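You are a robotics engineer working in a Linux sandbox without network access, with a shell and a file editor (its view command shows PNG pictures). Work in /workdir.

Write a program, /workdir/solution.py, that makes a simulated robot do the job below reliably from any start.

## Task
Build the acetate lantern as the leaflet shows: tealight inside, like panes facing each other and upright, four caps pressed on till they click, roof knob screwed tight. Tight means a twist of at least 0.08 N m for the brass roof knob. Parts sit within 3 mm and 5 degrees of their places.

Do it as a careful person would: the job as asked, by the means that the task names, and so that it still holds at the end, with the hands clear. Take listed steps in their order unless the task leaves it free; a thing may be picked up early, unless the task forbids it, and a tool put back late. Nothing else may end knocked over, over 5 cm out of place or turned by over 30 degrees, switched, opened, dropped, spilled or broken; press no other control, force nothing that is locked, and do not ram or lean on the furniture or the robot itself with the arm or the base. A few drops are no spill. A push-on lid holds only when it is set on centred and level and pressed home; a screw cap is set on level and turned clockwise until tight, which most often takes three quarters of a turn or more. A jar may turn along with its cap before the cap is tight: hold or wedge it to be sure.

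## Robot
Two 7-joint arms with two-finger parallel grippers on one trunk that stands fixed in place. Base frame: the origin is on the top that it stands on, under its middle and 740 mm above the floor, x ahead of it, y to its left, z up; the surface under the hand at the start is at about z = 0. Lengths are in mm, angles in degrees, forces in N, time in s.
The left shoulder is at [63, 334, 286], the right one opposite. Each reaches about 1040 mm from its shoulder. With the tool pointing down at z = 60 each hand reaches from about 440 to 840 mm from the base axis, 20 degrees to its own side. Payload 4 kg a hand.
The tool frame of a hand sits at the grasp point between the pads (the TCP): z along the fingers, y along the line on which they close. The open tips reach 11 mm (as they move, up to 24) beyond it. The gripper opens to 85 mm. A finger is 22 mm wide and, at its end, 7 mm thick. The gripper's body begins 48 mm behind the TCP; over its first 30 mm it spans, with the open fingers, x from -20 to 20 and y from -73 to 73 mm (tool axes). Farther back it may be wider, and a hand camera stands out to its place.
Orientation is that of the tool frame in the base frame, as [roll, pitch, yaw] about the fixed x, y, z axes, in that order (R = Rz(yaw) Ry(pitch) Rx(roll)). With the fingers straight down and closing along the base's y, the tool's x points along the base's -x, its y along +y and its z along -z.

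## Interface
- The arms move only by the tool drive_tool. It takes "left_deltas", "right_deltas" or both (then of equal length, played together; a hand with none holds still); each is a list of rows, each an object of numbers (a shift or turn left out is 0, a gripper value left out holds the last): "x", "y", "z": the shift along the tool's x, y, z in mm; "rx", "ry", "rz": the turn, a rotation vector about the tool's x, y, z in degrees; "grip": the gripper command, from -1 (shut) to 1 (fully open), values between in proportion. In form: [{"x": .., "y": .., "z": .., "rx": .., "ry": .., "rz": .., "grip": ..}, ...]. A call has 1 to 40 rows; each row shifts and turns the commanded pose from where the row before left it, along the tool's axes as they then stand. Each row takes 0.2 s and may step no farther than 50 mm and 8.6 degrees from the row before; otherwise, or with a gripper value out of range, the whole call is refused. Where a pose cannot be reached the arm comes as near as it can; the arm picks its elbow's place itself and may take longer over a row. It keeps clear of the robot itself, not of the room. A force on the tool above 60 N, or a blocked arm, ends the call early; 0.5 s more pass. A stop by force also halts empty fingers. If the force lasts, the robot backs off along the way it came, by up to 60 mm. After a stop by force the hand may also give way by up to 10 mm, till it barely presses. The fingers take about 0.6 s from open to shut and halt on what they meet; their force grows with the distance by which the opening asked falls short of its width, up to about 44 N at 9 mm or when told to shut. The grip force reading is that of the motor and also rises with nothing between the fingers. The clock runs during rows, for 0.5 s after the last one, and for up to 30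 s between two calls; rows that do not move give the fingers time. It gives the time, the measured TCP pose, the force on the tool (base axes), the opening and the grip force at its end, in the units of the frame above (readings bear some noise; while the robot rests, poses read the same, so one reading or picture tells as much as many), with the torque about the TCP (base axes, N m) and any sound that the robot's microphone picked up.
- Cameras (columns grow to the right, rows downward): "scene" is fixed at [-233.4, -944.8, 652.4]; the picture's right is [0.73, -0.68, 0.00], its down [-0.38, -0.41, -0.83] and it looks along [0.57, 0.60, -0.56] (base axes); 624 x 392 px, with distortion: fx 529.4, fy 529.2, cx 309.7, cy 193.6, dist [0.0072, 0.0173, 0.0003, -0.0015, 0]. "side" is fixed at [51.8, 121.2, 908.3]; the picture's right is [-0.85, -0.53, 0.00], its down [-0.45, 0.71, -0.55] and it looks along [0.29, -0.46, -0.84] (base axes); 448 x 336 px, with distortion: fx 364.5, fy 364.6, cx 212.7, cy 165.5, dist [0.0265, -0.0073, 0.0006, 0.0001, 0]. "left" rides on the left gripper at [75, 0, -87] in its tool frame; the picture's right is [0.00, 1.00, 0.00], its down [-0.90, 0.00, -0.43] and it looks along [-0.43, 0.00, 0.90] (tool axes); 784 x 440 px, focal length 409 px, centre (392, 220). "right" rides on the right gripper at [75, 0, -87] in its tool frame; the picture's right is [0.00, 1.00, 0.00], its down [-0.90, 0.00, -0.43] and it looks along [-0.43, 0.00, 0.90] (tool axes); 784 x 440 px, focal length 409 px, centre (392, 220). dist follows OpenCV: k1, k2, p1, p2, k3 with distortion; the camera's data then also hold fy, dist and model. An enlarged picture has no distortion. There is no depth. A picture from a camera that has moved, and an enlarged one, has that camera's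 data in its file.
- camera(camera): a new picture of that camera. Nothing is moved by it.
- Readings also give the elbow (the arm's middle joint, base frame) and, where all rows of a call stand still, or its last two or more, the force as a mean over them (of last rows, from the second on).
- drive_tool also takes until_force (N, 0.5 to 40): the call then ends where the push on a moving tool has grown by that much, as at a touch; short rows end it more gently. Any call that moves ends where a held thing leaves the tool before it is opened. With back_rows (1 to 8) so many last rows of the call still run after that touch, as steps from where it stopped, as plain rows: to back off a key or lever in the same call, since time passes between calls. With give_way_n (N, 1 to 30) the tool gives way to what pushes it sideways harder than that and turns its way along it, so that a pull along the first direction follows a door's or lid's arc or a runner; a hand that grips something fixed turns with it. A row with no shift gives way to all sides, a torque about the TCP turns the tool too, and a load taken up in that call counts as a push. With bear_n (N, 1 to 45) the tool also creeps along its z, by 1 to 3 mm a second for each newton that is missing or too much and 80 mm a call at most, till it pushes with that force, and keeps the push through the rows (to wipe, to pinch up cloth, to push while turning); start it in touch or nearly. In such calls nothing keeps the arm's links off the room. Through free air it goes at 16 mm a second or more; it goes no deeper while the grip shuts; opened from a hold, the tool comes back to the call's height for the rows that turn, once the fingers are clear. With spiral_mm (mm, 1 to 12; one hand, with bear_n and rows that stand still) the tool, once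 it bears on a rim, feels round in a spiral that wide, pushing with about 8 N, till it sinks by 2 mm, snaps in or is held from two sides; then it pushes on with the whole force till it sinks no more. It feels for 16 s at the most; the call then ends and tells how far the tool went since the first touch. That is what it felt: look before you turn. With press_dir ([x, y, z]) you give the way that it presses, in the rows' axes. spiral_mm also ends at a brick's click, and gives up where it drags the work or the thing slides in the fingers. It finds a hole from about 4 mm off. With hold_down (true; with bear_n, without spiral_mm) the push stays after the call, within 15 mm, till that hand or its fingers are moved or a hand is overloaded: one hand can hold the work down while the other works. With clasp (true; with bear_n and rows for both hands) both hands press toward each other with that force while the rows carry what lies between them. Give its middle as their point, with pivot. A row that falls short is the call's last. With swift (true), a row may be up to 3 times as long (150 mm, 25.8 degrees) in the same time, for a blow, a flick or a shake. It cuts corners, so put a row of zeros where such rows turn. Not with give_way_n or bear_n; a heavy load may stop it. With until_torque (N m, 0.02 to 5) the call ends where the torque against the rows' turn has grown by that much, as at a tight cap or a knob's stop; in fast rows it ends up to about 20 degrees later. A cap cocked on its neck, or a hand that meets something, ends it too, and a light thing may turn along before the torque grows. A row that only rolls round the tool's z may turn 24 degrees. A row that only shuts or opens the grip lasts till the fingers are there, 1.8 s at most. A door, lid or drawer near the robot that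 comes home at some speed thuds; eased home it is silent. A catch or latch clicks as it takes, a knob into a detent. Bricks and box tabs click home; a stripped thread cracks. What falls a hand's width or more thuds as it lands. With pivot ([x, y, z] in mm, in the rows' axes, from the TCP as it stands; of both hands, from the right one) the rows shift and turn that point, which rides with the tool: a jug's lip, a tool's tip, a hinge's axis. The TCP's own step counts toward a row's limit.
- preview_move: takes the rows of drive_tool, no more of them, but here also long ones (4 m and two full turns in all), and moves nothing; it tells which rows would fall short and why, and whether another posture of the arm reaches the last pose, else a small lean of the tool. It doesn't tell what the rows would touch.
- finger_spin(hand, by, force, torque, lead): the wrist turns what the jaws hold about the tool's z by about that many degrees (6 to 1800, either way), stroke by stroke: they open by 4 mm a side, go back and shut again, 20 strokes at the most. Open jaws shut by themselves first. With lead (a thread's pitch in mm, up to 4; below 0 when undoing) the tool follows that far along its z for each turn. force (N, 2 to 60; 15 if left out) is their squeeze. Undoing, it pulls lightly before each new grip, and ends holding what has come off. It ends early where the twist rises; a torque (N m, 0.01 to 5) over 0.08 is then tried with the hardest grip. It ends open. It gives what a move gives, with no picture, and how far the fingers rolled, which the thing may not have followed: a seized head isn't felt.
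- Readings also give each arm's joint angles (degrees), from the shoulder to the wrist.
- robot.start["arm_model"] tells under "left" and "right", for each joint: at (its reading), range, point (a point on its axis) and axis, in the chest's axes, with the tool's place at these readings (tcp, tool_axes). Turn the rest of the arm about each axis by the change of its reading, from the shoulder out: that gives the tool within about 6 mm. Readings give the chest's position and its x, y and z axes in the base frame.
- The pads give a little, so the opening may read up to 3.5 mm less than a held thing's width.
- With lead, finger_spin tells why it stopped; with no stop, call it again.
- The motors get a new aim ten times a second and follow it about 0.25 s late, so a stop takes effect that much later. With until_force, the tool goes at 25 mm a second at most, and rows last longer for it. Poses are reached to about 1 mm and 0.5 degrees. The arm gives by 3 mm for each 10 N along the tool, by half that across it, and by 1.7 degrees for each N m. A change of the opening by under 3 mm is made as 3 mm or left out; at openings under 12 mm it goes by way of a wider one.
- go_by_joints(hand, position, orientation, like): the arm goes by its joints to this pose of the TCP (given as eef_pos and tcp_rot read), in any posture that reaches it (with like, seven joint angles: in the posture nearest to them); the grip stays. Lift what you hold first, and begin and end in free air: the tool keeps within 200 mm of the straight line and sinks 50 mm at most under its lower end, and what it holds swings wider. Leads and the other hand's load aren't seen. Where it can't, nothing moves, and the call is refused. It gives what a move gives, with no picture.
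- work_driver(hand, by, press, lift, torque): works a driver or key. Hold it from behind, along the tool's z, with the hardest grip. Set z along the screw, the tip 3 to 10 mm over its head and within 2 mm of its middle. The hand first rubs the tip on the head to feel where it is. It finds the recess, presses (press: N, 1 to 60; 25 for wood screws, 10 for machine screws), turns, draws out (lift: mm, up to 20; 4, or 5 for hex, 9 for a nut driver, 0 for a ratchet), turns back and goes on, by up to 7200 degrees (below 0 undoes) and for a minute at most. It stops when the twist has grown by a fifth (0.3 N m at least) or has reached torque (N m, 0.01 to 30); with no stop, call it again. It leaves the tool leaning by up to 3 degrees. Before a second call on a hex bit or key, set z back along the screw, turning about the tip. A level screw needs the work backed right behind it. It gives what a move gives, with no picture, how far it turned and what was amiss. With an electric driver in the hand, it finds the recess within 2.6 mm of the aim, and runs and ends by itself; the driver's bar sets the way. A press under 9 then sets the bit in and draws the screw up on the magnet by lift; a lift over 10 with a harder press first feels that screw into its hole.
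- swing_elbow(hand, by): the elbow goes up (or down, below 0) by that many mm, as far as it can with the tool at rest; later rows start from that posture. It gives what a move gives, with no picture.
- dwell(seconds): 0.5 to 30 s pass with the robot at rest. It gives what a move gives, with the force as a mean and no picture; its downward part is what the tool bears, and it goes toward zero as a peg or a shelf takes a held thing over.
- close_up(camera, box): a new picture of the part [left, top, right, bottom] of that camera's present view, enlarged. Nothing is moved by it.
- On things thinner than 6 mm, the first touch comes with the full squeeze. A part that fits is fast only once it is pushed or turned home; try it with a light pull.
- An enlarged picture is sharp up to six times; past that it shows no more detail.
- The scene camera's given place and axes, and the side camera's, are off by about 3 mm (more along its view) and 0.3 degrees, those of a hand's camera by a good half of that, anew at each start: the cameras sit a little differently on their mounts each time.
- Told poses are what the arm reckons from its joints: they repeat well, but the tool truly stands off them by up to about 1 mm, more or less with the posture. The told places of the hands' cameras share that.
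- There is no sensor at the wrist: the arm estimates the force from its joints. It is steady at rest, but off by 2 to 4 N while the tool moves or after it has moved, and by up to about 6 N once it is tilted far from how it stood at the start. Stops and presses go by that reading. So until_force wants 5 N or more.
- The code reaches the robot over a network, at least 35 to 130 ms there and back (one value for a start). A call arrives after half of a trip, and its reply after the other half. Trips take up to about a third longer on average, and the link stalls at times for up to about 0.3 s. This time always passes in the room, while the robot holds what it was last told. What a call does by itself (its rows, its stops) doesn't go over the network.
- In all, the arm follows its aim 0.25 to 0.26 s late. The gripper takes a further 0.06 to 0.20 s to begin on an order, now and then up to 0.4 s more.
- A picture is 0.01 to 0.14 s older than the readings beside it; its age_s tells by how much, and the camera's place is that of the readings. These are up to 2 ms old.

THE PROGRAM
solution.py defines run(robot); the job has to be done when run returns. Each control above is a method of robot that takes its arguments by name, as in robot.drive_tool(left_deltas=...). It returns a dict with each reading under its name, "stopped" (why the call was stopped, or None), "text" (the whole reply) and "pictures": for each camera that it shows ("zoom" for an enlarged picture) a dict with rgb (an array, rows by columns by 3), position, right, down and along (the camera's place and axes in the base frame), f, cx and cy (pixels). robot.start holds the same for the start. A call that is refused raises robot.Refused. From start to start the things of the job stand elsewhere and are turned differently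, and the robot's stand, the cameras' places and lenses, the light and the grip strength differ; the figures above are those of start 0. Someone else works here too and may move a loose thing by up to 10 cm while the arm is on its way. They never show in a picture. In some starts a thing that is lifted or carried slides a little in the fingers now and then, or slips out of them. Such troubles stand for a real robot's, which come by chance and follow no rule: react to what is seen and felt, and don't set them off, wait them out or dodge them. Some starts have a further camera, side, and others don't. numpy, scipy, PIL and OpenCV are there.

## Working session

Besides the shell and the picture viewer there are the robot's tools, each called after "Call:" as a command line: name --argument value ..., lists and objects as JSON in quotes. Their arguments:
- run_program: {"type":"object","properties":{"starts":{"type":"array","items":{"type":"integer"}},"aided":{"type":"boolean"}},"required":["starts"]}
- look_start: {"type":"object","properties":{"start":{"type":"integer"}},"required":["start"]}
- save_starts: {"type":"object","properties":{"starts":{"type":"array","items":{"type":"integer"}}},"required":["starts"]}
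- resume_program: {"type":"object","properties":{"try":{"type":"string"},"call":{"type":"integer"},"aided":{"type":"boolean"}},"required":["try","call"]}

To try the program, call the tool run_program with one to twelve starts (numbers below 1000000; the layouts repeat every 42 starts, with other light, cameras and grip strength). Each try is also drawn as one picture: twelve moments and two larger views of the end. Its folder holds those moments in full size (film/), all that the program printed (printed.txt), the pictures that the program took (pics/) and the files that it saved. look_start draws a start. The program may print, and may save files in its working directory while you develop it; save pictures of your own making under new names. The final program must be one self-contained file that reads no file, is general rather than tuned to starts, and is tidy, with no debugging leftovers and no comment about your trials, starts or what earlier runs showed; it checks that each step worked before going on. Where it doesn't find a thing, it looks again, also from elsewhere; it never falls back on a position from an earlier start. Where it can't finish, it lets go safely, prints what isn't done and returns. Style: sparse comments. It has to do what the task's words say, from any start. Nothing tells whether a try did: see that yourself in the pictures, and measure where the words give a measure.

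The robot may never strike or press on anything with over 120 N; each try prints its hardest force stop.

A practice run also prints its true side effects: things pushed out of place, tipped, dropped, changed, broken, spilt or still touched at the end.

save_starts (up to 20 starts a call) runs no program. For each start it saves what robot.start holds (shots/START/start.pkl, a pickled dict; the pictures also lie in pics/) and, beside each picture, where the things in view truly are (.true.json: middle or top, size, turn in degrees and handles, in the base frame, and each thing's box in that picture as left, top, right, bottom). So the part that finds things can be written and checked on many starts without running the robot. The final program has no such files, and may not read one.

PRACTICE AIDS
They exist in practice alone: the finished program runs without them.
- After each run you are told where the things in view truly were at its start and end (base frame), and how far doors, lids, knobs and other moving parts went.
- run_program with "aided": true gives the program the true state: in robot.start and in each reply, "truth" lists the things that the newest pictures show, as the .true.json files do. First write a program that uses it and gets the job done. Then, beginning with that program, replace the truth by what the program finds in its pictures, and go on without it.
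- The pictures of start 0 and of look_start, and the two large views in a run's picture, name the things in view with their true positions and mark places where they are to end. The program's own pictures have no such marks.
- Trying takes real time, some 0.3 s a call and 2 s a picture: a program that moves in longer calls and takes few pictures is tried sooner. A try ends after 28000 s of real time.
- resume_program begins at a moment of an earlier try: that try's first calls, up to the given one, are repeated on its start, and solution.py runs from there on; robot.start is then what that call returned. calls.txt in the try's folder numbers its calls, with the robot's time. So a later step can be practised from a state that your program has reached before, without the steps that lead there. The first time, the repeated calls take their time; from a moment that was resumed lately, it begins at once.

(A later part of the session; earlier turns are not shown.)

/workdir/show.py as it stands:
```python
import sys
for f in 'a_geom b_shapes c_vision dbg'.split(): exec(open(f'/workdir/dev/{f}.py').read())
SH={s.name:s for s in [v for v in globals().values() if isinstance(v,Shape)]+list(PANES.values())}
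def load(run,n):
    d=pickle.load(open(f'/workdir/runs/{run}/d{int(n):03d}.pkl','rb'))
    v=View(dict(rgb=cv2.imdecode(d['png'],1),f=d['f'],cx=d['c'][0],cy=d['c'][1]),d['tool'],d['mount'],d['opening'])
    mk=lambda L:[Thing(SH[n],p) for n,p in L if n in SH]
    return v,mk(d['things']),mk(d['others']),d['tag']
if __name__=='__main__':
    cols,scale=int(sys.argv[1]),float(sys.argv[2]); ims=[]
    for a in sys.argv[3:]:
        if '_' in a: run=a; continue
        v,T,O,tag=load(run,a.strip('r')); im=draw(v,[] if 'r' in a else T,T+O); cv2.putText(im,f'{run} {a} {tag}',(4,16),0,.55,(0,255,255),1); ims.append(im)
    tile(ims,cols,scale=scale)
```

```bash
cd /workdir; cat dev/c_vision.py dev/c2_find.py
```

```text
# ---------------------------------------------------------------- fitting shapes to pictures

class View:
    """A hand camera's picture, with the tool's pose at that moment."""

    def __init__(self, picture, tool, mount, opening, grey=None, load=None):
        self.rgb, self.grey = picture["rgb"], grey
        self.smooth = cv2.GaussianBlur(self.rgb.astype(np.float32), (0, 0), 0.7)
        self.f, self.centre = picture["f"], np.array([picture["cx"], picture["cy"]]) - 0.5
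        self.size = np.array(self.rgb.shape[1::-1])
        self.tool, self.opening = tool, opening
        self.fingers = Thing(fingers(round(opening)), tool)
        self.nearby = [self.fingers] + ([Thing(load.shape, load.pose)] if load else [])
        self.camera = self.tool @ mount
        self.eye = self.camera[:3, 3]

    def depth(self, points):
        return (points - self.eye) @ self.camera[:3, 2]

    def project(self, points):
        local = (np.asarray(points, float) - self.eye) @ self.camera[:3, :3]
        return self.centre + self.f * local[..., :2] / np.maximum(local[..., 2:], 1e-3)

    def inside(self, pixels, margin=0):
        return ((pixels >= margin) & (pixels <= self.size - 1 - margin)).all(-1)

    def ground(self, pixels, height):
        """Where the rays through pixels meet a level plane."""
        flat = (np.asarray(pixels, float) - self.centre) / self.f
        rays = flat @ self.camera[:3, :2].T + self.camera[:3, 2]
        return self.eye + rays * (height - self.eye[2]) / np.minimum(rays[..., 2:], -1e-3)

    def sample(self, image, pixels):
        return cv2.remap(image, pixels.astype(np.float32), None, cv2.INTER_LINEAR, borderMode=cv2.BORDER_REPLICATE)

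    def clear(self, points, others, margin=1.0):
        """Which points are in the picture and behind nothing."""
        seen = self.inside(self.project(points), 3)
        for thing in others:
            if seen.any() and np.ptp(np.clip(self.project(carry(thing.pose, thing.shape.corners)), 0, self.size),
                                     axis=0).all():
                seen[seen] = ~thing.hides(points[seen], self.eye, margin)
        return seen


BLANK = {"rgb": np.zeros((110, 196, 3), np.uint8), "f": FOCAL / 4, "cx": 98, "cy": 55}


def edge_points(thing, view, others):
    """Points on the thing's edges that the view should show, and the edges' directions, in the thing's frame."""
    eye = carry(inverse(thing.pose), view.eye)
    edges = thing.shape.outline(eye)
    ends = view.project(carry(thing.pose, edges))
    lengths = np.minimum(norm(ends[:, 1] - ends[:, 0]), 1500)
    lengths /= np.clip(lengths.sum() / 50, 2, 5)
    marks = np.arange(0.5, lengths.sum())
    which = np.searchsorted(np.cumsum(lengths), marks)
    share = (np.cumsum(lengths)[which] - marks) / lengths[which]
    along = edges[which, 1] - edges[which, 0]
    points = edges[which, 0] + along * share[:, None]
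    world = carry(thing.pose, points)
    seen = view.clear(world, others)
    seen[seen] = ~thing.hides(world[seen], view.eye, -0.05)
    return points[seen], along[seen] / norm(along[seen])[:, None]


def edge_profiles(thing, view, others, frame, span):
    """For each expected edge point: the contrast and the rise in brightness across it, how it moves (px) with
    shifts along and turns about the frame's axes, and how far (px) it may be off."""
    points, along = edge_points(thing, view, others)
    if not len(points):
        return np.zeros((0, 2 * span + 1)), np.zeros((0, 2 * span + 1)), np.zeros((0, 6)), np.zeros(0)
    points, along = carry(thing.pose, points), along @ thing.pose[:3, :3].T
    pixels = view.project(points)
    tangent = view.project(points + 0.1 * along) - pixels
    tangent /= norm(tangent)[:, None] + 1e-12
    normal = tangent[:, ::-1] * [1, -1]
    axes = frame[:3, :3].T
    moves = list(axes) + [np.cross(np.radians(axis), points - frame[:3, 3]) for axis in axes]
    slopes = np.stack([((view.project(points + 0.01 * move) - pixels) * normal).sum(1) * 100 for move in moves], 1)
    line = pixels[:, None] + normal[:, None] * np.arange(-span - 1, span + 2)[:, None]
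    colours = np.mean([view.sample(view.smooth, line + tangent[:, None] * k) for k in (-2, 0, 2)], axis=0)
    light = colours.sum(-1) + 1
    return (norm(colours[:, 2:] - colours[:, :-2]), (light[:, 2:] - light[:, :-2]) / (light[:, 2:] + light[:, :-2]),
            slopes, np.hypot(0.4, 0.12 * view.f / view.depth(points)))


def fit(group, views, doubt, search=None, others=(), frame=None, nearby=None):
    """Moves a group of things as one until their edges lie on the views' edges; returns the share that was found.

    doubt: how far each of x, y, z and the turns about them may be off, in frame (the first thing's if left out).
    search: {index: range} of those that are scanned first.
    nearby: how many of the fingers and their load hide the group (both if left out).
    """
    doubt, total = np.r_[doubt, 0.7] + 1e-4, np.zeros(7)     # the last is how far bright spreads into dark (px)
    blockers = list(dict.fromkeys([*group, *others]))
    pivot = np.eye(4) if frame is None else inverse(group[0].pose) @ frame

    def gather(span):
        parts = [edge_profiles(thing, view, view.nearby[:nearby] + [t for t in blockers if t is not thing],
                               group[0].pose @ pivot, span) for view in views for thing in group]
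        return [np.concatenate(arrays) for arrays in zip(*parts)]

    def nudge(change):
        axes = group[0].pose @ pivot
        move = axes @ rigid(change[:3], change[3:6]) @ inverse(axes)
        for thing in group:
            thing.pose = move @ thing.pose

    if search:
        slopes = gather(1)[2]
        if len(slopes) < 12:
            return 0.0
        rates = np.percentile(np.abs(slopes), 90, axis=0)
        span = int(min(90, norm(np.array([rates[i] * reach for i, reach in search.items()])) + 3))
        contrast, _, slopes, _ = gather(span)
        axes = [np.linspace(-search[i], search[i], 2 * int(min(15, search[i] * rates[i] / 1.5 + 1)) + 1)
                if i in search else [0.0] for i in range(6)]
        coarse = max(rates[i] * (axes[i][1] - axes[i][0]) for i in search)
        grid = np.stack(np.meshgrid(*axes), -1).reshape(-1, 6).astype(np.float32)
        merit = cv2.dilate((contrast / (contrast + 12)).astype(np.float32), np.ones((1, int(coarse / 2) * 2 + 1)))
        merit = cv2.GaussianBlur(merit, (5, 1), 1.0)
        scores = np.zeros(len(grid))
        for k in range(0, len(slopes), max(1, len(slopes) // 300)):
            scores += merit[k, np.clip(grid @ slopes[k].astype(np.float32) + span + 0.5, 0, 2 * span).astype(int)]
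        total[:6] = grid[np.argmax(scores * (1 - 0.002 * ((grid / doubt[:6]) ** 2).sum(1)))]
        nudge(total)

    share = 0.0
    for width in (3.0, 1.6, 1.0):
        contrast, rise, slopes, error = gather(7)
        if len(slopes) < 12:
            return 0.0
        left, middle, right = contrast[:, :-2], contrast[:, 1:-1], contrast[:, 2:]
        peak = (middle > left) & (middle >= right) & (middle > 5)
        offsets = np.arange(-6, 7) + peak * 0.5 * (left - right) / np.minimum(left - 2 * middle + right, -1e-6)
        strength, rows = peak * middle / (middle + 15), np.arange(len(slopes))
        change = np.zeros(7)
        for _ in range(6):
            near = strength * np.exp(-0.5 * ((offsets - (slopes @ change[:6])[:, None]) / width) ** 2)
            best, weights = near.argmax(1), near.max(1)
            share = float((weights > 0.15).mean())
            # points along one edge err alike, so together they count for no more than a few dozen
            weights *= min(1, 40 / (weights.sum() + 1e-9)) / error ** 2
            design = np.c_[slopes, rise[rows, best + 1]]
            change = np.linalg.solve(design.T @ (design * weights[:, None]) + np.diag(doubt ** -2),
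                                     design.T @ (weights * offsets[rows, best]) - total / doubt ** 2)
        total[:6] += change[:6]
        nudge(change)
    return share


# ---------------------------------------------------------------- finding things on the table

CELL = 2.0
CHART = np.stack(np.meshgrid(np.arange(-40, 630, CELL), np.arange(-900, 760, CELL), [0.0]), -1)[:, :, 0]
FAR_SIDE = 575.0
# against the table's grey: the range of a colour's hue (degrees) and of its strength
COLOURS = {"brown": (18, 47, 0.2, 0.66), "pine": (47, 64, 0.24, 0.55), "gold": (63, 88, 0.42, 9),
           "copper": (42, 62, 0.62, 9), "red": (-25, 28, 0.22, 9), "green": (82, 180, 0.12, 9)}


def cell_of(points):
    return np.clip(np.round((points - CHART[0, 0])[..., 1::-1] / CELL), 0, np.array(CHART.shape[:2]) - 1).astype(int)


def grey_of(views):
    """The logarithm of the table's colour in one camera."""
    level = np.log(np.vstack([view.smooth[::4, ::4].reshape(-1, 3) for view in views]) + 4)
    level = level[np.ptp(level, axis=1) < 0.18]
    light = level.mean(1)
    return np.median(level[abs(light - np.percentile(light, 70)) < 0.15], axis=0)


def colours_of(view):
    """A mask for each colour, and one of the bare table."""
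    level = np.log(view.smooth + 4) - view.grey
    warm, yellow, light = level[..., 0] - level[..., 1], level[..., 1] - level[..., 2], level.mean(-1)
    hue, strength = np.degrees(np.arctan2(yellow, warm)), np.hypot(warm, yellow)
    masks = {name: (a <= hue) & (hue < b) & (c <= strength) & (strength < d) for name, (a, b, c, d) in COLOURS.items()}
    small = cv2.resize(np.clip(light * 100 + 150, 0, 255).astype(np.uint8), None, fx=160 / view.f, fy=160 / view.f)
    backing = cv2.resize(cv2.medianBlur(small, 33), light.shape[::-1]) / 100 - 1.5
    masks["white"] = (strength < 0.2) & (light > -0.25) & (light + 2 * np.clip(warm, 0, 0.04) > backing + 0.14)
    busy = cv2.morphologyEx(light, cv2.MORPH_GRADIENT, np.ones((3, 3))) > 0.1
    masks["bare"] = (strength < 0.075) & (light > -0.5) & ~busy
    masks["groove"] = masks["brown"] & (cv2.morphologyEx(light, cv2.MORPH_BLACKHAT, np.ones((7, 7))) > 0.2)
    return masks


def silhouette(view, things):
    mask = np.zeros(view.size[::-1], np.uint8)
    for thing in things:
        for solid in thing.shape.solids:
            points = carry(thing.pose, solid.corners)
            points = points[view.depth(points) > 12]
            if len(points) > 2:
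                cv2.fillConvexPoly(mask, cv2.convexHull(np.round(view.project(points) * 8).astype(np.int32)), 1, shift=3)
    return mask


def agreement(thing, views, others=(), nearby=None):
    """The share of a thing that shows in its colour, less that share of a band round it."""
    others = [other for other in others if other is not thing]
    points, sums = carry(thing.pose, thing.shape.core), np.zeros(3)
    for view in views:
        seen = view.clear(points, view.nearby[:nearby] + others, 0)
        if seen.any():
            colour, body = colours_of(view)[thing.shape.colour], silhouette(view, [thing])
            width = int(4 * view.f / max(view.depth(thing.middle), 60)) * 2 + 1
            alike = silhouette(view, [view.fingers] + [t for t in others if t.shape.colour == thing.shape.colour])
            band = cv2.dilate(body, np.ones((width, width))) > body + alike
            columns, rows = np.round(view.project(points[seen])).astype(int).T
            sums += colour[rows, columns].sum(), seen.sum(), colour[band].sum() * seen.sum() / (band.sum() + 20)
    return (sums[0] - sums[2]) / (sums[1] + 5)


def footing(thing):
    """An upright frame under a thing's waist, turned as the thing is."""
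    if not thing.fallen:
        return levelled(thing.pose)
    waist, axis = carry(thing.pose, UP * thing.shape.hold.waist), thing.pose[:3, 2]
    return upright(*waist[:2], thing.corners[:, 2].min(), np.degrees(np.arctan2(axis[1], axis[0])))


def fit_toppled(post, views, reach, others):
    """Fits a post that may lie at any slope and height; its roll is left out, as the fingers will square it."""
    share = fit([post], views, (reach, reach, reach, 2, 2, 12), {0: reach, 1: reach, 2: reach}, others,
                post.pose @ upright(0, 0, POST.height / 2))
    post.pose = post.pose @ upright(0, 0, 0, np.degrees(np.arctan2(-post.pose[2, 1], -post.pose[2, 0])))
    return share


def floor_under(point, things):
    """The height of the highest flat top that is under a point."""
    heights = [thing.place[2] + TOPS[thing.shape] for thing in things if thing.shape in TOPS and not thing.fallen
               and thing.distance(np.r_[point[:2], thing.place[2] + TOPS[thing.shape] - 1]) < 0]
    return max([0.0] + heights)


class Chart:
    """Several views, merged into maps of the table."""

    def __init__(self, views):
        self.views, self.known = views, []
        self.cover([])

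    def cover(self, things, colour=None):
        """Leaves out what these and the things before them hide, or only those of one colour."""
        self.known += things
        covers = [thing for thing in self.known if colour is None or thing.shape.colour in (colour, None)]
        self.open = [silhouette(view, view.nearby + covers) == 0 for view in self.views]
        self.layers = {}

    def layer(self, colour, z):
        """For each cell at that height: how many views show the colour, and how many show the cell."""
        if (colour, z) not in self.layers:
            self.layers[colour, z] = np.zeros((*CHART.shape[:2], 2), np.float32)
            for view, seen in zip(self.views, self.open):
                plane = np.array([[view.f, 0, view.centre[0]], [0, view.f, view.centre[1]], [0, 0, 1]])
                plane = plane @ view.camera[:3, :3].T @ np.c_[CELL * np.eye(3, 2), CHART[0, 0] + UP * z - view.eye]
                image = np.dstack([colours_of(view)[colour] & seen, seen]).astype(np.float32)
                self.layers[colour, z] += cv2.warpPerspective(image, plane, CHART.shape[1::-1],
                                                              flags=cv2.INTER_LINEAR | cv2.WARP_INVERSE_MAP)
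        return self.layers[colour, z]

    def candidates(self, shape, rest, count):
        """The likeliest poses of a shape that rests as given, anywhere on the chart and turned any way."""
        corners = carry(rest, shape.corners)
        low, high = corners[:, 2].min(), corners[:, 2].max()
        levels = max(1, min(3, int((high - low) / 12)))
        heights = np.round(low + (high - low) * (np.arange(levels) + 0.6) / (levels + 0.1))
        reach = int(norm(corners[:, :2]).max() / CELL) + 4
        patch = CHART[:2 * reach + 1, :2 * reach + 1] - CHART[reach, reach]
        period = 360 if rest[2, 2] < 0.9 else shape.symmetry or 1
        best, best_yaw = np.zeros(CHART.shape[:2]), np.zeros(CHART.shape[:2])
        for yaw in np.arange(0, period, np.clip(200 / reach, 4, 30)):
            thing, score = Thing(shape, upright(0, 0, 0, yaw) @ rest), 0
            bodies = np.float32([thing.distance(patch + UP * z) < 0 for z in heights])
            for z, body in zip(heights, bodies):
                band = cv2.dilate(body, np.ones((7, 7))) - cv2.dilate(body, np.ones((3, 3)))
                inner, outer = (cv2.filter2D(self.layer(shape.colour, z), -1, mask / (mask.sum() + 1e-6))
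                                for mask in (body, band))
                score += body.sum() / bodies.sum() * (inner[..., 0] / (inner[..., 1] + 0.3)
                                                      - 0.7 * outer[..., 0] / (outer[..., 1] + 0.3))
            best_yaw[score > best] = yaw
            best = np.maximum(best, score)
        best[CHART[..., 0] > FAR_SIDE] = 0
        for _ in range(count):
            cell = np.unravel_index(best.argmax(), best.shape)
            if best[cell] > 0.2:
                yield Thing(shape, upright(*CHART[cell], best_yaw[cell]) @ rest)
                best[norm(CHART - CHART[cell]) < reach * CELL * 0.7] = 0

    def prove(self, thing):
        """Fits a candidate to the views; tells how well edges and colour bear it out."""
        start, trials = thing.pose, []
        for reach in (2, 7):
            thing.pose = start
            turn = reach * bool(thing.shape.symmetry or thing.fallen)
            if thing.shape is POST and thing.fallen:
                share = fit_toppled(thing, self.views, reach, self.known)
            else:
                share = fit([thing], self.views, (reach, reach, 0, 0, 0, turn), {0: reach, 1: reach, 5: turn},
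                            self.known, footing(thing))
            trials.append((min(share, agreement(thing, self.views, self.known) + 0.3), thing.pose))
        merit, thing.pose = max(trials, key=lambda trial: trial[0])
        thing.proof = merit, agreement(thing, self.views, self.known) #dbg
        return merit

    def pick(self, wanted, candidates, spurned=(), least=0.55):
        """Takes the best proven candidates that stand apart, as many of each shape as are still wanted."""
        def merit(thing):
            doubts = sum(other.shape is thing.shape and norm(other.middle - thing.middle) < 12 for other in spurned)
            return self.prove(thing) - 0.15 * doubts

        found = []
        for score, thing in sorted(((merit(thing), thing) for thing in candidates), key=lambda entry: -entry[0]):
            crowded = any(min(other.distance(thing.middle), thing.distance(other.middle)) < 3 for other in found)
            log("   cand", thing.shape.name, ps(thing.pose), np.array(thing.proof), score, crowded) #dbg
            if score > least and wanted[thing.shape] > 0 and not crowded:
                wanted[thing.shape] -= 1
                found.append(thing)
        self.cover(found)
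        return found

    def search(self, wanted, shapes, spurned=(), least=0.55):
        """Things that stand on the table."""
        return self.pick(wanted, [thing for shape in shapes if wanted[shape] > 0
                                  for thing in self.candidates(shape, np.eye(4), wanted[shape] + 4)], spurned, least)

    def pins(self):
        """The places of brass spots that belong to no known thing."""
        self.cover([], "gold")
        heights = np.arange(5.0, 140, 5)
        counts = np.array([cv2.blur(self.layer("gold", z), (3, 3)) for z in heights])
        shares = counts[..., 0] / (counts[..., 1] + 0.8)
        levels, rows, columns = np.nonzero(shares > 0.35)
        places = (CHART[rows, columns] + np.outer(heights[levels], UP))[np.argsort(-shares[levels, rows, columns])]
        for thing in self.known:
            places = places[thing.distance(places) > 3]
        for _ in range(60):
            if len(places):
                yield places[0]
                places = places[norm((places - places[0]) * (1, 1, 0.4)) > 8]

    def toppled_posts(self):
        """Posts that lie or lean anyhow: each leads away from a brass pin along a dark groove."""
        turns = Rotation.from_euler("ZY", list(itertools.product(range(0, 360, 2), range(6, 150, 3))), degrees=True)
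        pin = UP * (POST_LENGTH + 8)
        grooves = np.stack([turns.apply((-8.5, 0, z) - pin) for z in range(16, 112, 13)], 1)
        images = [np.dstack([cv2.GaussianBlur(np.float32(colours_of(view)["groove"]), (0, 0), 1.5),
                             np.float32(silhouette(view, view.nearby) == 0)]) for view in self.views]
        finds = []
        for place in self.pins():
            counts = np.zeros((*grooves.shape[:2], 2))
            for view, image in zip(self.views, images):
                if view.inside(view.project(place), -100):
                    pixels = view.project(place + grooves)
                    counts += view.sample(image, pixels) * view.inside(pixels)[..., None]
            scores = np.sqrt(counts[..., 0] / (counts[..., 1] + 0.8)).mean(1) * (place[2] + grooves[:, 0, 2] > 8)
            post = Thing(POST, rigid(place, turns[scores.argmax()].as_rotvec(degrees=True)) @ rigid(-pin))
            if all(other.distance(post.middle) > 0 for other in self.known):
                finds.append((scores.max(), post))
        log("   toppled", [(round(s, 2), ps(p.pose).round()) for s, p in sorted(finds, key=lambda find: -find[0])[:6]]) #dbg
        return [post for _, post in sorted(finds, key=lambda find: -find[0])[:6]]

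    def strays(self, wanted, shape, spurned):
        """Things of a shape that have fallen over or landed on something."""
        candidates = self.toppled_posts() if shape is POST else []
        self.cover([], shape.colour)
        floors = {0.0} | {round(t.place[2] + TOPS[t.shape]) for t in self.known if t.shape in (BASE, FRAME)}
        for floor, rest in itertools.product(floors, [np.eye(4), *map(shape.lying, shape.falls)]):
            for thing in self.candidates(shape, raised(rest, floor), wanted[shape] + 3):
                under = floor_under(thing.middle, self.known)
                if abs(under - floor) < 13 and all(other.distance(thing.middle + UP * (under - floor)) > 0 for other in self.known):
                    candidates.append(Thing(shape, raised(thing.pose, under - floor)))
        return self.pick(wanted, candidates, spurned)

    def leaflets(self):
        """Boards that lean back, wherever the table's far side is not bare."""
        far = CHART[0, :, 0] > 530
        counts = self.layer("bare", 0)[:, far]
        unknown = counts[..., 0] < 0.5 * counts[..., 1]
        for thing in self.known:
            unknown &= thing.distance(CHART[:, far] + UP * 8) > 12
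        busy = (unknown.sum(1) > 2) | ((counts[..., 1] > 0.5).mean(1) < 0.3)
        busy = cv2.morphologyEx(np.pad(busy, 1).astype(np.uint8), cv2.MORPH_CLOSE, np.ones((15, 1))).ravel()
        ends = CHART[0, 0, 1] + CELL * np.flatnonzero(np.diff(np.r_[0, busy[1:-1], 0])).reshape(-1, 2)
        return [leaflet(*ys) for ys in ends if np.ptp(ys) > 60]

    def racked(self, wanted, rack, spurned):
        """The posts or panes that stand in a rack."""
        self.known.remove(rack)
        shapes, slots, least = RACKS[rack.shape]
        found = self.pick(wanted, [Thing(shape, rack.pose @ slot) for shape in shapes for slot in slots], spurned, least)
        self.cover([rack])
        return found

    def clutter(self):
        """The cells at which neither the table nor a known thing shows."""
        counts = self.layer("bare", 0)
        unknown = counts[..., 0] < 0.4 * counts[..., 1] + 0.1
        for thing in self.known:
            unknown &= norm((CHART - thing.middle)[..., :2]) > (thing.shape.radius + 8) * bool(thing.shape.colour)
        return unknown
```

```bash
cd /workdir; cat dev/d_arm.py dev/f_plan.py
```

```text
# ---------------------------------------------------------------- arms

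def least_width(shape):
    """The fingers read less than this only when they do not hold the part."""
    return max(shape.hold.width - 4.5, 0.7)


class Arm:
    """One arm: its reach, its commanded pose, its moves and its camera."""

    def __init__(self, robot, name):
        self.robot, self.name = robot, name
        model = robot.start["arm_model"][name]
        points = np.array(model["point"]) + robot.start["chest position"]
        self.shoulder = np.array([*points[0][:2], points[1][2]])
        self.upper, self.fore = norm(points[3] - points[1]), norm(points[5] - points[3])
        self.reach_of_hand = norm(np.array(model["tcp"]) - model["point"][5])
        self.sense = -np.sign(model["axis"][0][2])
        self.outward = np.sign(self.shoulder[1])
        self.load, self.held = None, None       # what the fingers hold, and its pose in the tool's frame
        self.origin, self.setbacks = None, 0    # where the load was taken, and how often it has failed since
        self.clicked, self.opening = False, 85
        self.read(robot.start)
        self.aim, self.mount, self.grey = self.pose, MOUNT, None
        self.calibrate(robot.start["pictures"][name])

    def read(self, reply):
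        self.reply = reply
        self.pose = rigid(reply[self.name + "_eef_pos"])
        self.pose[:3, :3] = Rotation.from_euler("xyz", reply[self.name + "_tcp_rot"], degrees=True).as_matrix()
        self.width = reply[self.name + "_width"]
        self.joints = reply[self.name + "_joint angles"]
        self.force = np.array(reply[self.name + "_ft_force"]) #dbg
        self.clicked |= bool(re.search("heard:.*(snap|click)", reply["text"]))
        for m in re.findall("heard:.*", reply["text"]): log("HEARD", m, "t", reply["t"]) #dbg
        if self.load:
            self.load.pose = self.pose @ self.held
        return reply

    def calibrate(self, picture):
        """Finds how the camera sits on its mount from the open fingers' edges."""
        pads = Thing(OPEN_PADS, self.pose)
        if fit([pads], [View(picture, self.pose, MOUNT, self.width)], (1.5, 1.5, 2.5, 0.2, 0.2, 0.2), {0: 4, 1: 4, 2: 6},
               frame=self.pose @ rigid(MOUNT[:3, 3]), nearby=0) > 0.7:
            self.mount = inverse(pads.pose) @ self.pose @ MOUNT

    def look(self, points=None):
        """A picture from the hand's camera, enlarged round the points if any are given."""
        self.read(self.robot.dwell(seconds=0.5))
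        picture = None
        if points is not None:
            local = carry(inverse(self.pose @ self.mount), points)
            pixels = np.clip(PICTURE / 2 + FOCAL * local[:, :2] / np.maximum(local[:, 2:], 1), 0, PICTURE)
            size = PICTURE * max(0.2, ((np.ptp(pixels, axis=0) + 24) / PICTURE).max())
            if size[0] < 0.9 * PICTURE[0]:
                corner = np.clip((pixels.min(0) + pixels.max(0) - size) / 2, 0, PICTURE - size)
                reply = self.robot.close_up(camera=self.name, box=[int(v) for v in (*corner, *(corner + size))])
                picture = reply["pictures"]["zoom"]
        picture = picture or self.robot.camera(camera=self.name)["pictures"][self.name]
        return View(picture, self.pose, self.mount, self.width, self.grey, self.load)

    def posture(self, pose):
        """Joint angles with the elbow straight up, or None beyond the arm's length."""
        wrist = pose[:3, 3] - self.reach_of_hand * pose[:3, 2] - self.shoulder
        span = norm(wrist)
        if not self.upper - self.fore < span < self.upper + self.fore:
            return None
        elbow = np.arccos((span ** 2 - self.upper ** 2 - self.fore ** 2) / (2 * self.upper * self.fore))
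        pitch = np.arccos(wrist[2] / span) - np.arcsin(self.fore * np.sin(elbow) / span)
        heading = np.arctan2(wrist[1], wrist[0])
        m = Rotation.from_euler("ZY", [heading, pitch + elbow]).as_matrix().T @ pose[:3, :3]
        return np.degrees([-heading, pitch, 0, elbow, -np.arctan2(m[1, 2], m[0, 2]),
                           np.arccos(np.clip(m[2, 2], -1, 1)), np.arctan2(-m[2, 1], m[2, 0])])

    def slack(self, pose):
        """Degrees left to the nearest end of a joint's comfortable range; below 0 if out of reach."""
        q = self.posture(pose)
        if q is None:
            return -90.0
        return min(142 - q[3], q[3] - 24, 110 - q[5], q[5] - 14, 152 - abs(q[6]), 135 - abs(q[0]))

    def around(self, heading, radius, height, lean=0.0):
        angle = np.radians(heading)
        return tool_pose((*(self.shoulder[:2] + radius * np.array([np.cos(angle), np.sin(angle)])), height),
                         heading, lean)

    def lookout(self, heading):
        """A pose from which the camera looks straight down on the table."""
        return self.around(heading, 325, 410, -22)

    @property
    def rest(self):
        """A pose with the upper arm upright and the forearm turned away from the other arm."""
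        return self.around(46 * self.outward, 370, 400)

    @property
    def parked(self):
        return norm((self.aim - self.rest)[:3, 3]) < 25

    def rows(self, poses, opening=None):
        rows, before = [], self.aim
        for pose in poses:
            step = inverse(before) @ pose
            rows.append(dict(zip(("x", "y", "z", "rx", "ry", "rz"), map(float, [*step[:3, 3], *turn_of(step)]))))
            before = pose
        if opening is not None:
            rows[0]["grip"] = float(np.clip(opening / 42.5 - 1, -1, 1))
        return rows

    def drive(self, poses, opening=None, **options):
        """Plays the poses as rows; tells why it stopped, or None."""
        self.opening = self.opening if opening is None else opening
        for first in range(0, len(poses), 40):
            batch = poses[first:first + 40]
            reply = self.read(self.robot.drive_tool(**{self.name + "_deltas": self.rows(batch, opening)}, **options))
            stopped = reply["stopped"] or ("out of reach" if "out of reach" in reply["text"] else None)
            if stopped == "out of reach": log("SHORT", re.findall(".*out of reach.*", reply["text"]), np.array(self.joints)) #dbg
            if stopped and "row's line" in stopped:
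                way = batch[-1][:3, 3] - self.aim[:3, 3]
                way /= norm(way) + 1e-9
                self.aim = shifted(batch[-1], way * (way @ (self.pose[:3, 3] - batch[-1][:3, 3])))
            elif stopped:
                log("STOP", stopped) #dbg
                self.aim = self.pose
            else:
                self.aim = batch[-1]
            if self.load and ("left the tool" in (stopped or "") or self.width < least_width(self.load.shape)):
                log("SLIP", self.load.shape.name, self.load.place, "t", reply["t"], "width", self.width) #dbg
                name, self.load = self.load.shape.name, None
                raise Trouble(f"the {name} slipped out of the {self.name} hand")
            if stopped:
                return stopped
        return None

    def settle(self, share):
        """Rows add up small errors, so in free air the aim is drawn towards the measured pose."""
        if norm((self.pose - self.aim)[:3, 3]) > 3: log("MISS", self.name, ps(inverse(self.aim) @ self.pose), np.array(self.joints)) #dbg
        self.aim = blend(self.aim, self.pose, share)

    def follow(self, poses, opening=None):
        """Moves through free air."""
        far = norm((poses[-1] - self.aim)[:3, 3]) > 120
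        if stopped := self.drive(poses, opening):
            kind = Trouble if stopped == "out of reach" else Collision
            raise kind(f"the {self.name} arm did not get there ({stopped})")
        self.settle(0.8 if far else 0.45)

    def move(self, pose, opening=None, step=45.0):
        self.follow(between(self.aim, pose, step), opening)

    def feel(self, pose, force, step=5.0):
        """Moves until it touches something; tells whether it did."""
        return self.drive(between(self.aim, pose, step), until_force=force) is not None

    def correct(self, pose):
        """Takes out what the arm stands off a pose."""
        self.settle(0.8)
        self.move(pose)

    def ease(self):
        """Takes back the push that is left after a touch."""
        if self.pose[2, 3] > self.aim[2, 3] + 0.8:
            self.drive(between(self.aim, at_height(self.aim, self.pose[2, 3] - 0.4)))

    def grip(self, opening):
        self.drive([self.aim], opening)
        return self.width

    def jump(self, pose):
        """Goes to a pose by the joints and so takes up the elbow-up posture."""
        like = self.posture(pose) * [self.sense, 1, 1, 1, self.sense, 1, self.sense]
        angles = Rotation.from_matrix(pose[:3, :3]).as_euler("xyz", degrees=True)
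        with contextlib.suppress(self.robot.Refused):
            self.read(self.robot.go_by_joints(hand=self.name, position=pose[:3, 3].tolist(),
                                              orientation=angles.tolist(), like=like.tolist()))
        self.aim = self.pose

    def straighten(self):
        """Takes back the elbow's drift, which would bring the shoulder's joints to their stops."""
        if abs(self.joints[2]) > 25:
            was = self.joints[2] #dbg
            self.read(self.robot.swing_elbow(hand=self.name, by=300))
            if abs(self.joints[2]) > 45: log("elbow", was, np.array(self.joints)) #dbg
        if abs(self.joints[2]) > 65 and self.aim[2, 3] > 370 and self.slack(self.aim) > 0:
            self.jump(self.aim)

    def eased(self, pose):
        """The nearest pose with the hand upright and the arm half bent."""
        offset = pose[:2, 3] - self.shoulder[:2]
        place = self.shoulder[:2] + offset * np.clip(norm(offset), 380, 460) / norm(offset)
        return tool_pose((*place, pose[2, 3]), yaw_of(pose))

    def arc(self, start, end):
        """Poses that swing round the shoulder from start to end without passing the wrist's stop."""
        def polar(pose):
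            offset = pose[:2, 3] - self.shoulder[:2]
            heading = np.degrees(np.arctan2(offset[1], offset[0]))
            roll = (self.posture(pose) if self.posture(pose) is not None else np.zeros(7))[6]
            twist = wrap(heading - yaw_of(pose) - roll) + roll
            return np.array([heading, norm(offset), pose[2, 3], twist, lean_of(pose)])

        def place(heading, radius, height, twist, lean):
            return tool_pose(self.around(heading, radius, height)[:3, 3], heading - twist, lean)

        a, b = polar(start), polar(end)
        cants = inverse(place(*a)) @ start, inverse(place(*b)) @ end
        for count in range(1, 99):
            poses = [place(*(a + (b - a) * i / count)) @ blend(*cants, i / count) for i in range(count + 1)]
            if abs(b[3] - a[3]) < 30 * count and all(len(between(p, q)) == 1 for p, q in zip(poses, poses[1:])):
                return poses[1:]
        raise Trouble("no way round the shoulder")


# ---------------------------------------------------------------- planning

LEANS = (0, 8, -8, 15, -15, 22, -22, 30, -30)
STEEP = (38, -38, 46, -46, 54, -54)


def grasp_pose(hold, lean, side):
    """The tool's pose in a part's frame, with the finger tips' lowest corner at the hold's height."""
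    edge = 11.0 if lean >= 0 else -11.0
    corner = (edge * max(0.35, 1 - abs(lean) / 35), side * hold.offset, hold.tips)
    return tool_pose(corner, 0, lean) @ rigid((-edge, 0, -finger_tip(hold.width)))


def likenesses(shape, pose):
    """The poses in which a part looks the same."""
    return [pose @ upright(0, 0, 0, yaw) for yaw in range(0, 360, shape.symmetry or 20)]


def gap(a, b, enough=12.0):
    """Distance between two things, counted up to enough."""
    least = enough
    for solid, other in ((a, b), (b, a)):
        points = carry(inverse(solid.pose) @ other.pose, other.shape.skin)
        corners = solid.shape.corners
        points = points[((points > corners.min(0) - enough) & (points < corners.max(0) + enough)).all(1)]
        if len(points):
            least = min([least] + [body.distance(points).min() for body in solid.shape.solids])
    return least


def clearance(body, obstacles):
    """How near a thing comes to any of the obstacles, counted up to 12 mm."""
    low, high = body.corners.min(0) - 12, body.corners.max(0) + 12
    return min([12.0] + [gap(body, thing) for thing in obstacles
                         if (thing.corners.min(0) < high).all() and (thing.corners.max(0) > low).all()])


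def headroom(things):
    """A height at which a load passes over these things, even if it has slid in the fingers."""
    return 25 + max([60.0] + [thing.corners[:, 2].max() for thing in things])


def seat_leans(shape):
    """The leans of the hand with which a part can be fitted; the knob is turned about the hand's axis."""
    return (0,) if shape is KNOB else LEANS


def lying_hold(part, play):
    """How a part that has fallen over is gripped: across its waist, from above."""
    width = 2 * part.shape.corners[:, 1].max()
    waist = carry(part.pose, UP * part.shape.hold.waist)[2] - part.corners[:, 2].min()
    return Hold(width, min(85, width + play), max(1.5, waist - (5 if part.shape is POST else 12)))


Stance = collections.namedtuple("Stance", "cost pose way")
Plan = collections.namedtuple("Plan", "cost arm part hold grasp source goal")


class Planner:
    """Weighs the ways to take parts and set them down among the things as they now stand."""

    def __init__(self, arms, obstacles, clutter, shunned, bold=False):
        self.arms, self.obstacles, self.clutter, self.shunned = arms, obstacles, clutter, shunned
        self.least_slack, self.least_room, self.play = (-2.5, 0.2, 7) if bold else (0.0, 1.2, 16)
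        self.top = headroom(thing for thing in obstacles if thing.shape.colour)

    def crowding(self, tool, opening):
        """The share of the hand's lowest points that are over something other than the table or a known thing."""
        points = carry(tool, hand(opening).skin)
        cells = cell_of(points[points[:, 2] < 35])
        return self.clutter[tuple(cells.T)].sum() / (len(cells) + 1)

    def stance(self, arm, part, poses, grasp, opening=None, aslant=False):
        """Of a part's poses, the one at which the hand comes down most easily; None if there is none.

        With aslant the hand may also come along its own axis.
        """
        opening = round(opening or part.shape.hold.opening)
        obstacles = [thing for thing in self.obstacles if thing is not part]
        ranked = []
        for pose in poses:
            tool = pose @ grasp
            if arm.slack(tool) < self.least_slack or carry(tool, hand(opening).corners)[:, 2].min() < -0.5:
                continue
            cost = abs(arm.posture(tool)[6]) / 150 + 25 * self.crowding(tool, opening)
            cost += sum(3 + 4 * (norm(turn_of(inverse(bad) @ tool)) < 18) for name, bad in self.shunned
                        if name == arm.name and apart(tool, bad) < 25)
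            for way in [UP] + [tool[:3, 2] / tool[2, 2]] * bool(aslant and tilt_of(tool) > 12):
                slack = min(arm.slack(tool), arm.slack(shifted(tool, way * max(0, self.top - pose[2, 3]))))
                if slack > self.least_slack:
                    ranked.append(Stance(cost + 60 / (slack + 3) + norm(way - UP) * 3, pose, way))
        best = None
        for cost, pose, way in sorted(ranked, key=lambda entry: entry.cost):
            if best and cost > best.cost:
                break
            free = 12.0
            for height in (0, 20, 45, 80, 120, self.top - pose[2, 3]):
                lifted = shifted(pose, way * max(0, height))
                free = min(free, clearance(Thing(hand(opening), lifted @ grasp), obstacles))
                if height > 20:
                    free = min(free, 4 + clearance(Thing(part.shape, lifted), [t for t in obstacles if not t.shape.colour]))
                if free < self.least_room:
                    break
            else:
                cost += 8 / free - 8 / 12
                if best is None or cost < best.cost:
                    best = Stance(cost, pose, way)
        return best

    def carries(self, parts, goals, leans=LEANS):
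        """For each part and each goal, the easiest way to bring it there with one grip: {(i, j): Plan}."""
        shape, plans = parts[0].shape, {}
        fallen = [thing for thing in self.obstacles if thing.fallen]
        free = [j for j, goal in enumerate(goals) if clearance(Thing(shape, goal), fallen) > 0]
        for lean, arm, side in itertools.product(leans, self.arms, (1, -1) if shape.hold.offset else (0,)):
            effort = abs(lean) / 8 + (0.5 if arm.parked else 0)
            pairs = [(i, j) for i in range(len(parts)) for j in free
                     if (i, j) not in plans or plans[i, j].cost > effort + 3]
            grasp = grasp_pose(shape.hold, lean, side)
            sources = {i: self.stance(arm, parts[i], likenesses(shape, levelled(parts[i].pose)), grasp,
                                      aslant=shape.height < 70) for i in {i for i, _ in pairs}}
            targets = {j: self.stance(arm, parts[0], likenesses(shape, goals[j]), grasp)
                       for j in {j for i, j in pairs if sources[i]}}
            for i, j in pairs:
                if sources[i] and targets[j]:
                    cost = effort + sources[i].cost + targets[j].cost
                    if (i, j) not in plans or cost < plans[i, j].cost:
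                        plans[i, j] = Plan(cost, arm, parts[i], shape.hold, grasp, sources[i], j)
        return plans

    def pairing(self, parts, goals):
        """The carry to begin with when every part is to reach a goal of its own; None if none is possible."""
        plans = self.carries(parts, goals, seat_leans(parts[0].shape))
        costs = [[plans[i, j].cost if (i, j) in plans else 200 for j in range(len(goals))] for i in range(len(parts))]
        chosen = [plans[pair] for pair in zip(*linear_sum_assignment(costs)) if pair in plans]
        return max(chosen, key=lambda plan: plan.cost if plan.cost < 12 else -plan.cost, default=None)

    def spots(self, shape, count=10):
        """Poses on the bare table with room for a part and the fingers, spread over where the arms work well."""
        free = (~self.clutter).astype(np.uint8)
        for thing in self.obstacles:
            free[::2, ::2][thing.distance(CHART[::2, ::2] + UP * 8) < 0] = 0
        room = cv2.distanceTransform(np.pad(free, 1), cv2.DIST_L2, 3)[1:-1, 1:-1] * CELL
        wide = (room > shape.radius + 28) & (abs(CHART[..., 0] - 325) < 175)

        def awkwardness(place):
            slacks = [arm.slack(tool_pose(place + UP * 20, np.degrees(np.arctan2(*(place - arm.shoulder)[1::-1]))))
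                      for arm in self.arms]
            return abs(place[1]) / 60 - min(max(slacks), 25) - min(room[tuple(cell_of(place))], 110) / 6

        spots = []
        for place in sorted(CHART[::10, ::10][wide[::10, ::10]], key=awkwardness):
            if len(spots) < count and all(norm(place - other[:3, 3]) > 70 for other in spots):
                spots.append(upright(*place))
        return spots

    def stages(self, shape, goals):
        """Spots from which a part can be brought to one of the goals, the best first."""
        stand_ins = [Thing(shape, spot) for spot in self.spots(shape) if shape not in PANES.values()]
        plans = self.carries(stand_ins, goals, seat_leans(shape)).values() if stand_ins else []
        return [thing.pose for thing in dict.fromkeys(plan.part for plan in sorted(plans, key=lambda p: p.cost))][:6]

    def staging(self, parts, goals):
        """A carry to a spot, for parts that cannot get to their goals with one grip."""
        plans = self.carries(parts, self.stages(parts[0].shape, goals), LEANS + STEEP).values()
        return min((plan._replace(goal=None) for plan in plans), key=lambda plan: plan.cost, default=None)

    def release(self, arm, part, held, opening, spots):
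        """Where to let go of a part so that it comes out as near upright as can be: a stance and its tilt."""
        axis = held[:3, 2]
        ideal = -np.degrees(np.arctan2(axis[0], -axis[2]))
        for short in (0, 90) if part.shape is POST else range(0, 101, 10):
            lean = ideal - np.sign(ideal) * short
            if not -72 < lean < 55:
                continue
            pose = tool_pose((0, 0, 0), 0, lean) @ held
            lowest = carry(pose, part.shape.corners)[:, 2].min()
            floor = min(lowest, carry(pose @ inverse(held), hand(round(opening)).corners)[:, 2].min())
            pose = shifted(pose, -np.r_[carry(pose, UP * part.shape.hold.waist)[:2], floor])
            for spot in spots * bool(lowest - floor < 6):
                poses = [spot @ upright(0, 0, 0, yaw) @ pose for yaw in range(0, 360, 30)]
                if target := self.stance(arm, part, poses, inverse(held), opening):
                    return target, short
        return None, None

    def righting(self, part, spots):
        """The grip on a fallen part by which it can be turned farthest towards upright."""
        hold, plans = lying_hold(part, self.play), []
        shifts = (0, 18, -25, -50, -75) if part.shape is POST else (0,)
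        for lean, arm, yaw, shift in itertools.product((0, 15, 30, -15, -30, -45), self.arms, (0, 180), shifts):
            tool = footing(part) @ upright(0, 0, 0, yaw) @ grasp_pose(hold, lean, 0)
            grasp = inverse(part.pose) @ shifted(tool, shift * part.pose[:3, 2])
            if source := self.stance(arm, part, [part.pose], grasp, hold.opening, aslant=True):
                target, tilt = self.release(arm, part, inverse(grasp), hold.opening, spots)
                if target:
                    cost = abs(lean) / 8 + abs(shift) / 20 + source.cost + target.cost + max(0, tilt - 20) / 2 + tilt / 10
                    plans.append(Plan(cost, arm, part, hold, grasp, source, None))
        return min(plans, key=lambda plan: plan.cost, default=None)

    def rehearse(self, base, place, steps):
        """The cost of the hardest carry of the job, with the base moved to that place."""
        things, worst = [thing for thing in self.obstacles if thing is not base] + [Thing(BASE, place)], 0.0
        for seats in steps:
            shape, goals = seats[0].shape, [place @ seat.pose for seat in seats]
            parts = [thing for thing in things if thing.shape is shape and not thing.fallen]
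            while parts and goals:
                planner = Planner(self.arms, things, self.clutter, [])
                plan = planner.pairing(parts, goals) or planner.staging(parts, goals)
                if plan is None:
                    return np.inf
                parts.remove(plan.part)
                things[things.index(plan.part)] = Thing(shape, goals.pop(plan.goal or 0))
                worst = max(worst, plan.cost * (plan.goal is not None))
        return worst

    def better_place(self, base, steps):
        """A place near by to which the base can slide, if the job cannot be done where it stands; else None."""
        if self.rehearse(base, base.pose, steps) < np.inf:
            return None
        others = [thing for thing in self.obstacles if thing is not base]
        least, places = min(6.0, clearance(base, others) - 0.5), []
        for reach, heading, yaw in itertools.product((0, 25, 45, 75), range(0, 360, 30), (0, 25, -25)):
            place = shifted(base.pose @ upright(0, 0, 0, yaw), carry(upright(0, 0, 0, heading), (reach, 0, 0)))
            way = [Thing(BASE, blend(base.pose, place, share)) for share in (0.3, 0.6, 1)]
            if (reach or not heading) and all(clearance(thing, others) > least for thing in way):
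                room = min(apart(thing.pose, place) for thing in others if thing.shape in (ARM_BASE, POLE))
                places.append((room - 60 * (reach > 45) - abs(yaw) / 10, 5 * (reach > 45) + abs(yaw) / 15, place))
        costs = [(self.rehearse(base, place, steps) + effort, place)
                 for _, effort, place in sorted(places, key=lambda entry: -entry[0])[:8]]
        log("   places", np.array([[c, *ps(inverse(base.pose) @ p)[[0, 1, 5]]] for c, p in costs])) #dbg
        cost, place = min(costs, key=lambda entry: entry[0], default=(np.inf, None))
        return place if cost < np.inf else None
```

```bash
cd /workdir; grep -n "== cap" runs/040_start303/log.txt | head; awk '/== cap/{c++} c>=2' runs/040_start303/log.txt | grep -v "   cand" | cut -c1-220 | head -90; python3 show.py 3 1 040_start303 109 111 113 118 126 128
```

```text
229:== cap 2 left 8 7.90 [0.00 0.00 1.00] t 522.30
369:== cap left -75 12.30 [0.00 0.00 1.00] t 695.40
484:== cap left -75 15.20 [0.00 0.00 1.00] t 850.60
597:== cap left -75 15.00 [0.00 0.00 1.00] t 1002.60
711:== cap left -75 15.60 [0.00 0.00 1.00] t 1153.70
823:== cap left -20 65.00 [0.00 0.00 1.00] t 1304.30
== cap left -75 12.30 [0.00 0.00 1.00] t 695.40
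  126 take cap 0.59 0.87 [0.10 -2.54 0.24 -28.94 -0.00 0.00] [0.80 0.75 0.75 0.74 0.72]
TROUBLE the cap is not where it was
state 756.80
MISS left [0.80 2.00 -2.16 0.09 0.20 0.28] [0.10 -22.30 35.70 104.50 22.70 73.90 -26.30]
   lantern [296.02 -4.93 -0.02 -0.00 -0.00 87.93] 0.86
   lantern [296.02 -4.93 -0.02 -0.00 -0.00 87.94] 0.86
   lantern [198.18 -0.44 -0.02 -0.00 -0.00 87.07] 0.30
   lantern [300.11 91.92 -0.02 -0.00 -0.00 87.14] 0.38
STOCK missing [('cap', 1)] []
   lantern [295.70 -4.95 -0.02 -0.00 -0.00 87.98] 0.87
   lantern [295.70 -4.95 -0.02 -0.00 -0.00 87.99] 0.88
   lantern [198.46 -1.11 -0.02 -0.00 -0.00 87.66] 0.31
   lantern [299.95 91.88 -0.02 -0.00 -0.00 87.41] 0.41
STOCK missing [] [('cap', array([252., -52., 145., 138.,  90.,   0.]))]
state 868.20
== cap left -75 15.20 [0.00 0.00 1.00] t 850.60
  128 take cap 0.55 0.86 [-0.12 10.08 9.26 88.27 -0.00 -0.00] [0.75 0.70 0.69 0.68 0.68]
TROUBLE the cap is not where it was
state 914.50
   lantern [295.49 -5.08 -0.02 -0.00 -0.00 87.90] 0.90
   lantern [295.48 -5.08 -0.02 -0.00 -0.00 87.91] 0.90
   lantern [197.90 -1.67 -0.02 -0.00 -0.00 88.13] 0.29
   lantern [308.10 91.54 -0.02 -0.00 -0.00 88.28] 0.36
STOCK missing [('cap', 1)] []
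   lantern [295.51 -5.24 -0.02 -0.00 -0.00 87.90] 0.89
   lantern [295.51 -5.25 -0.02 -0.00 -0.00 87.90] 0.89
   lantern [198.40 -1.55 -0.02 -0.00 -0.00 87.96] 0.31
   lantern [300.50 91.47 -0.02 -0.00 -0.00 86.65] 0.40
STOCK missing [] [('cap', array([407., 614.,   9.,  78.,  90.,   0.]))]
state 1020.90
== cap left -75 15.00 [0.00 0.00 1.00] t 1002.60
  130 take cap 0.25 0.53 [0.07 -2.88 5.15 -27.87 0.00 0.00] [0.36 0.36 0.34 0.34 0.34]
TROUBLE the cap is not where it was
state 1063.90
   lantern [295.78 -5.16 -0.02 -0.00 -0.00 88.12] 0.87
   lantern [295.78 -5.15 -0.02 -0.00 -0.00 88.11] 0.87
   lantern [197.40 -0.42 -0.02 -0.00 -0.00 86.84] 0.28
   lantern [300.91 91.54 -0.02 -0.00 -0.00 86.58] 0.41
STOCK missing [('cap', 1)] []
elbow 50.50 [-4.80 9.10 50.30 82.10 -7.10 92.00 8.60]
   lantern [295.62 -5.24 -0.02 -0.00 -0.00 88.02] 0.88
   lantern [295.62 -5.24 -0.02 -0.00 -0.00 88.03] 0.88
   lantern [299.01 91.60 -0.02 -0.00 -0.00 88.28] 0.41
   lantern [198.73 -1.64 -0.02 -0.00 -0.00 87.80] 0.32
STOCK missing [] [('cap', array([406., 558.,   9.,  82.,  90.,   0.]))]
state 1170.20
== cap left -75 15.60 [0.00 0.00 1.00] t 1153.70
  132 take cap 0.24 0.52 [0.46 -2.74 6.42 -27.22 0.00 0.00] [0.35 0.34 0.34 0.32 0.32]
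TROUBLE the cap is not where it was
state 1213.90
   lantern [295.73 -4.92 -0.02 -0.00 -0.00 87.93] 0.89
   lantern [295.72 -4.92 -0.02 -0.00 -0.00 87.92] 0.89
   lantern [197.73 -0.76 -0.02 -0.00 -0.00 87.36] 0.31
   lantern [299.98 91.82 -0.02 -0.00 -0.00 87.25] 0.40
STOCK missing [('cap', 1)] []
   lantern [295.63 -5.13 -0.02 -0.00 -0.00 87.90] 0.89
   lantern [295.63 -5.13 -0.02 -0.00 -0.00 87.91] 0.89
   lantern [198.45 -1.38 -0.02 -0.00 -0.00 87.85] 0.32
   lantern [299.92 91.62 -0.02 -0.00 -0.00 87.43] 0.41
STOCK missing [] [('cap', array([418., 608.,  17., 180.,  20., -70.]))]
state 1322.70
== cap left -20 65.00 [0.00 0.00 1.00] t 1304.30
  134 take cap 0.28 0.40 [2.06 -4.25 8.64 -96.99 -70.00 -0.00] [0.35 0.32 0.32 0.31 0.31]
TROUBLE the cap is not where it was
state 1366.20
END ['cap 1', 'cap 2', 'cap 3', 'cap 4', 'roof', 'knob']
```

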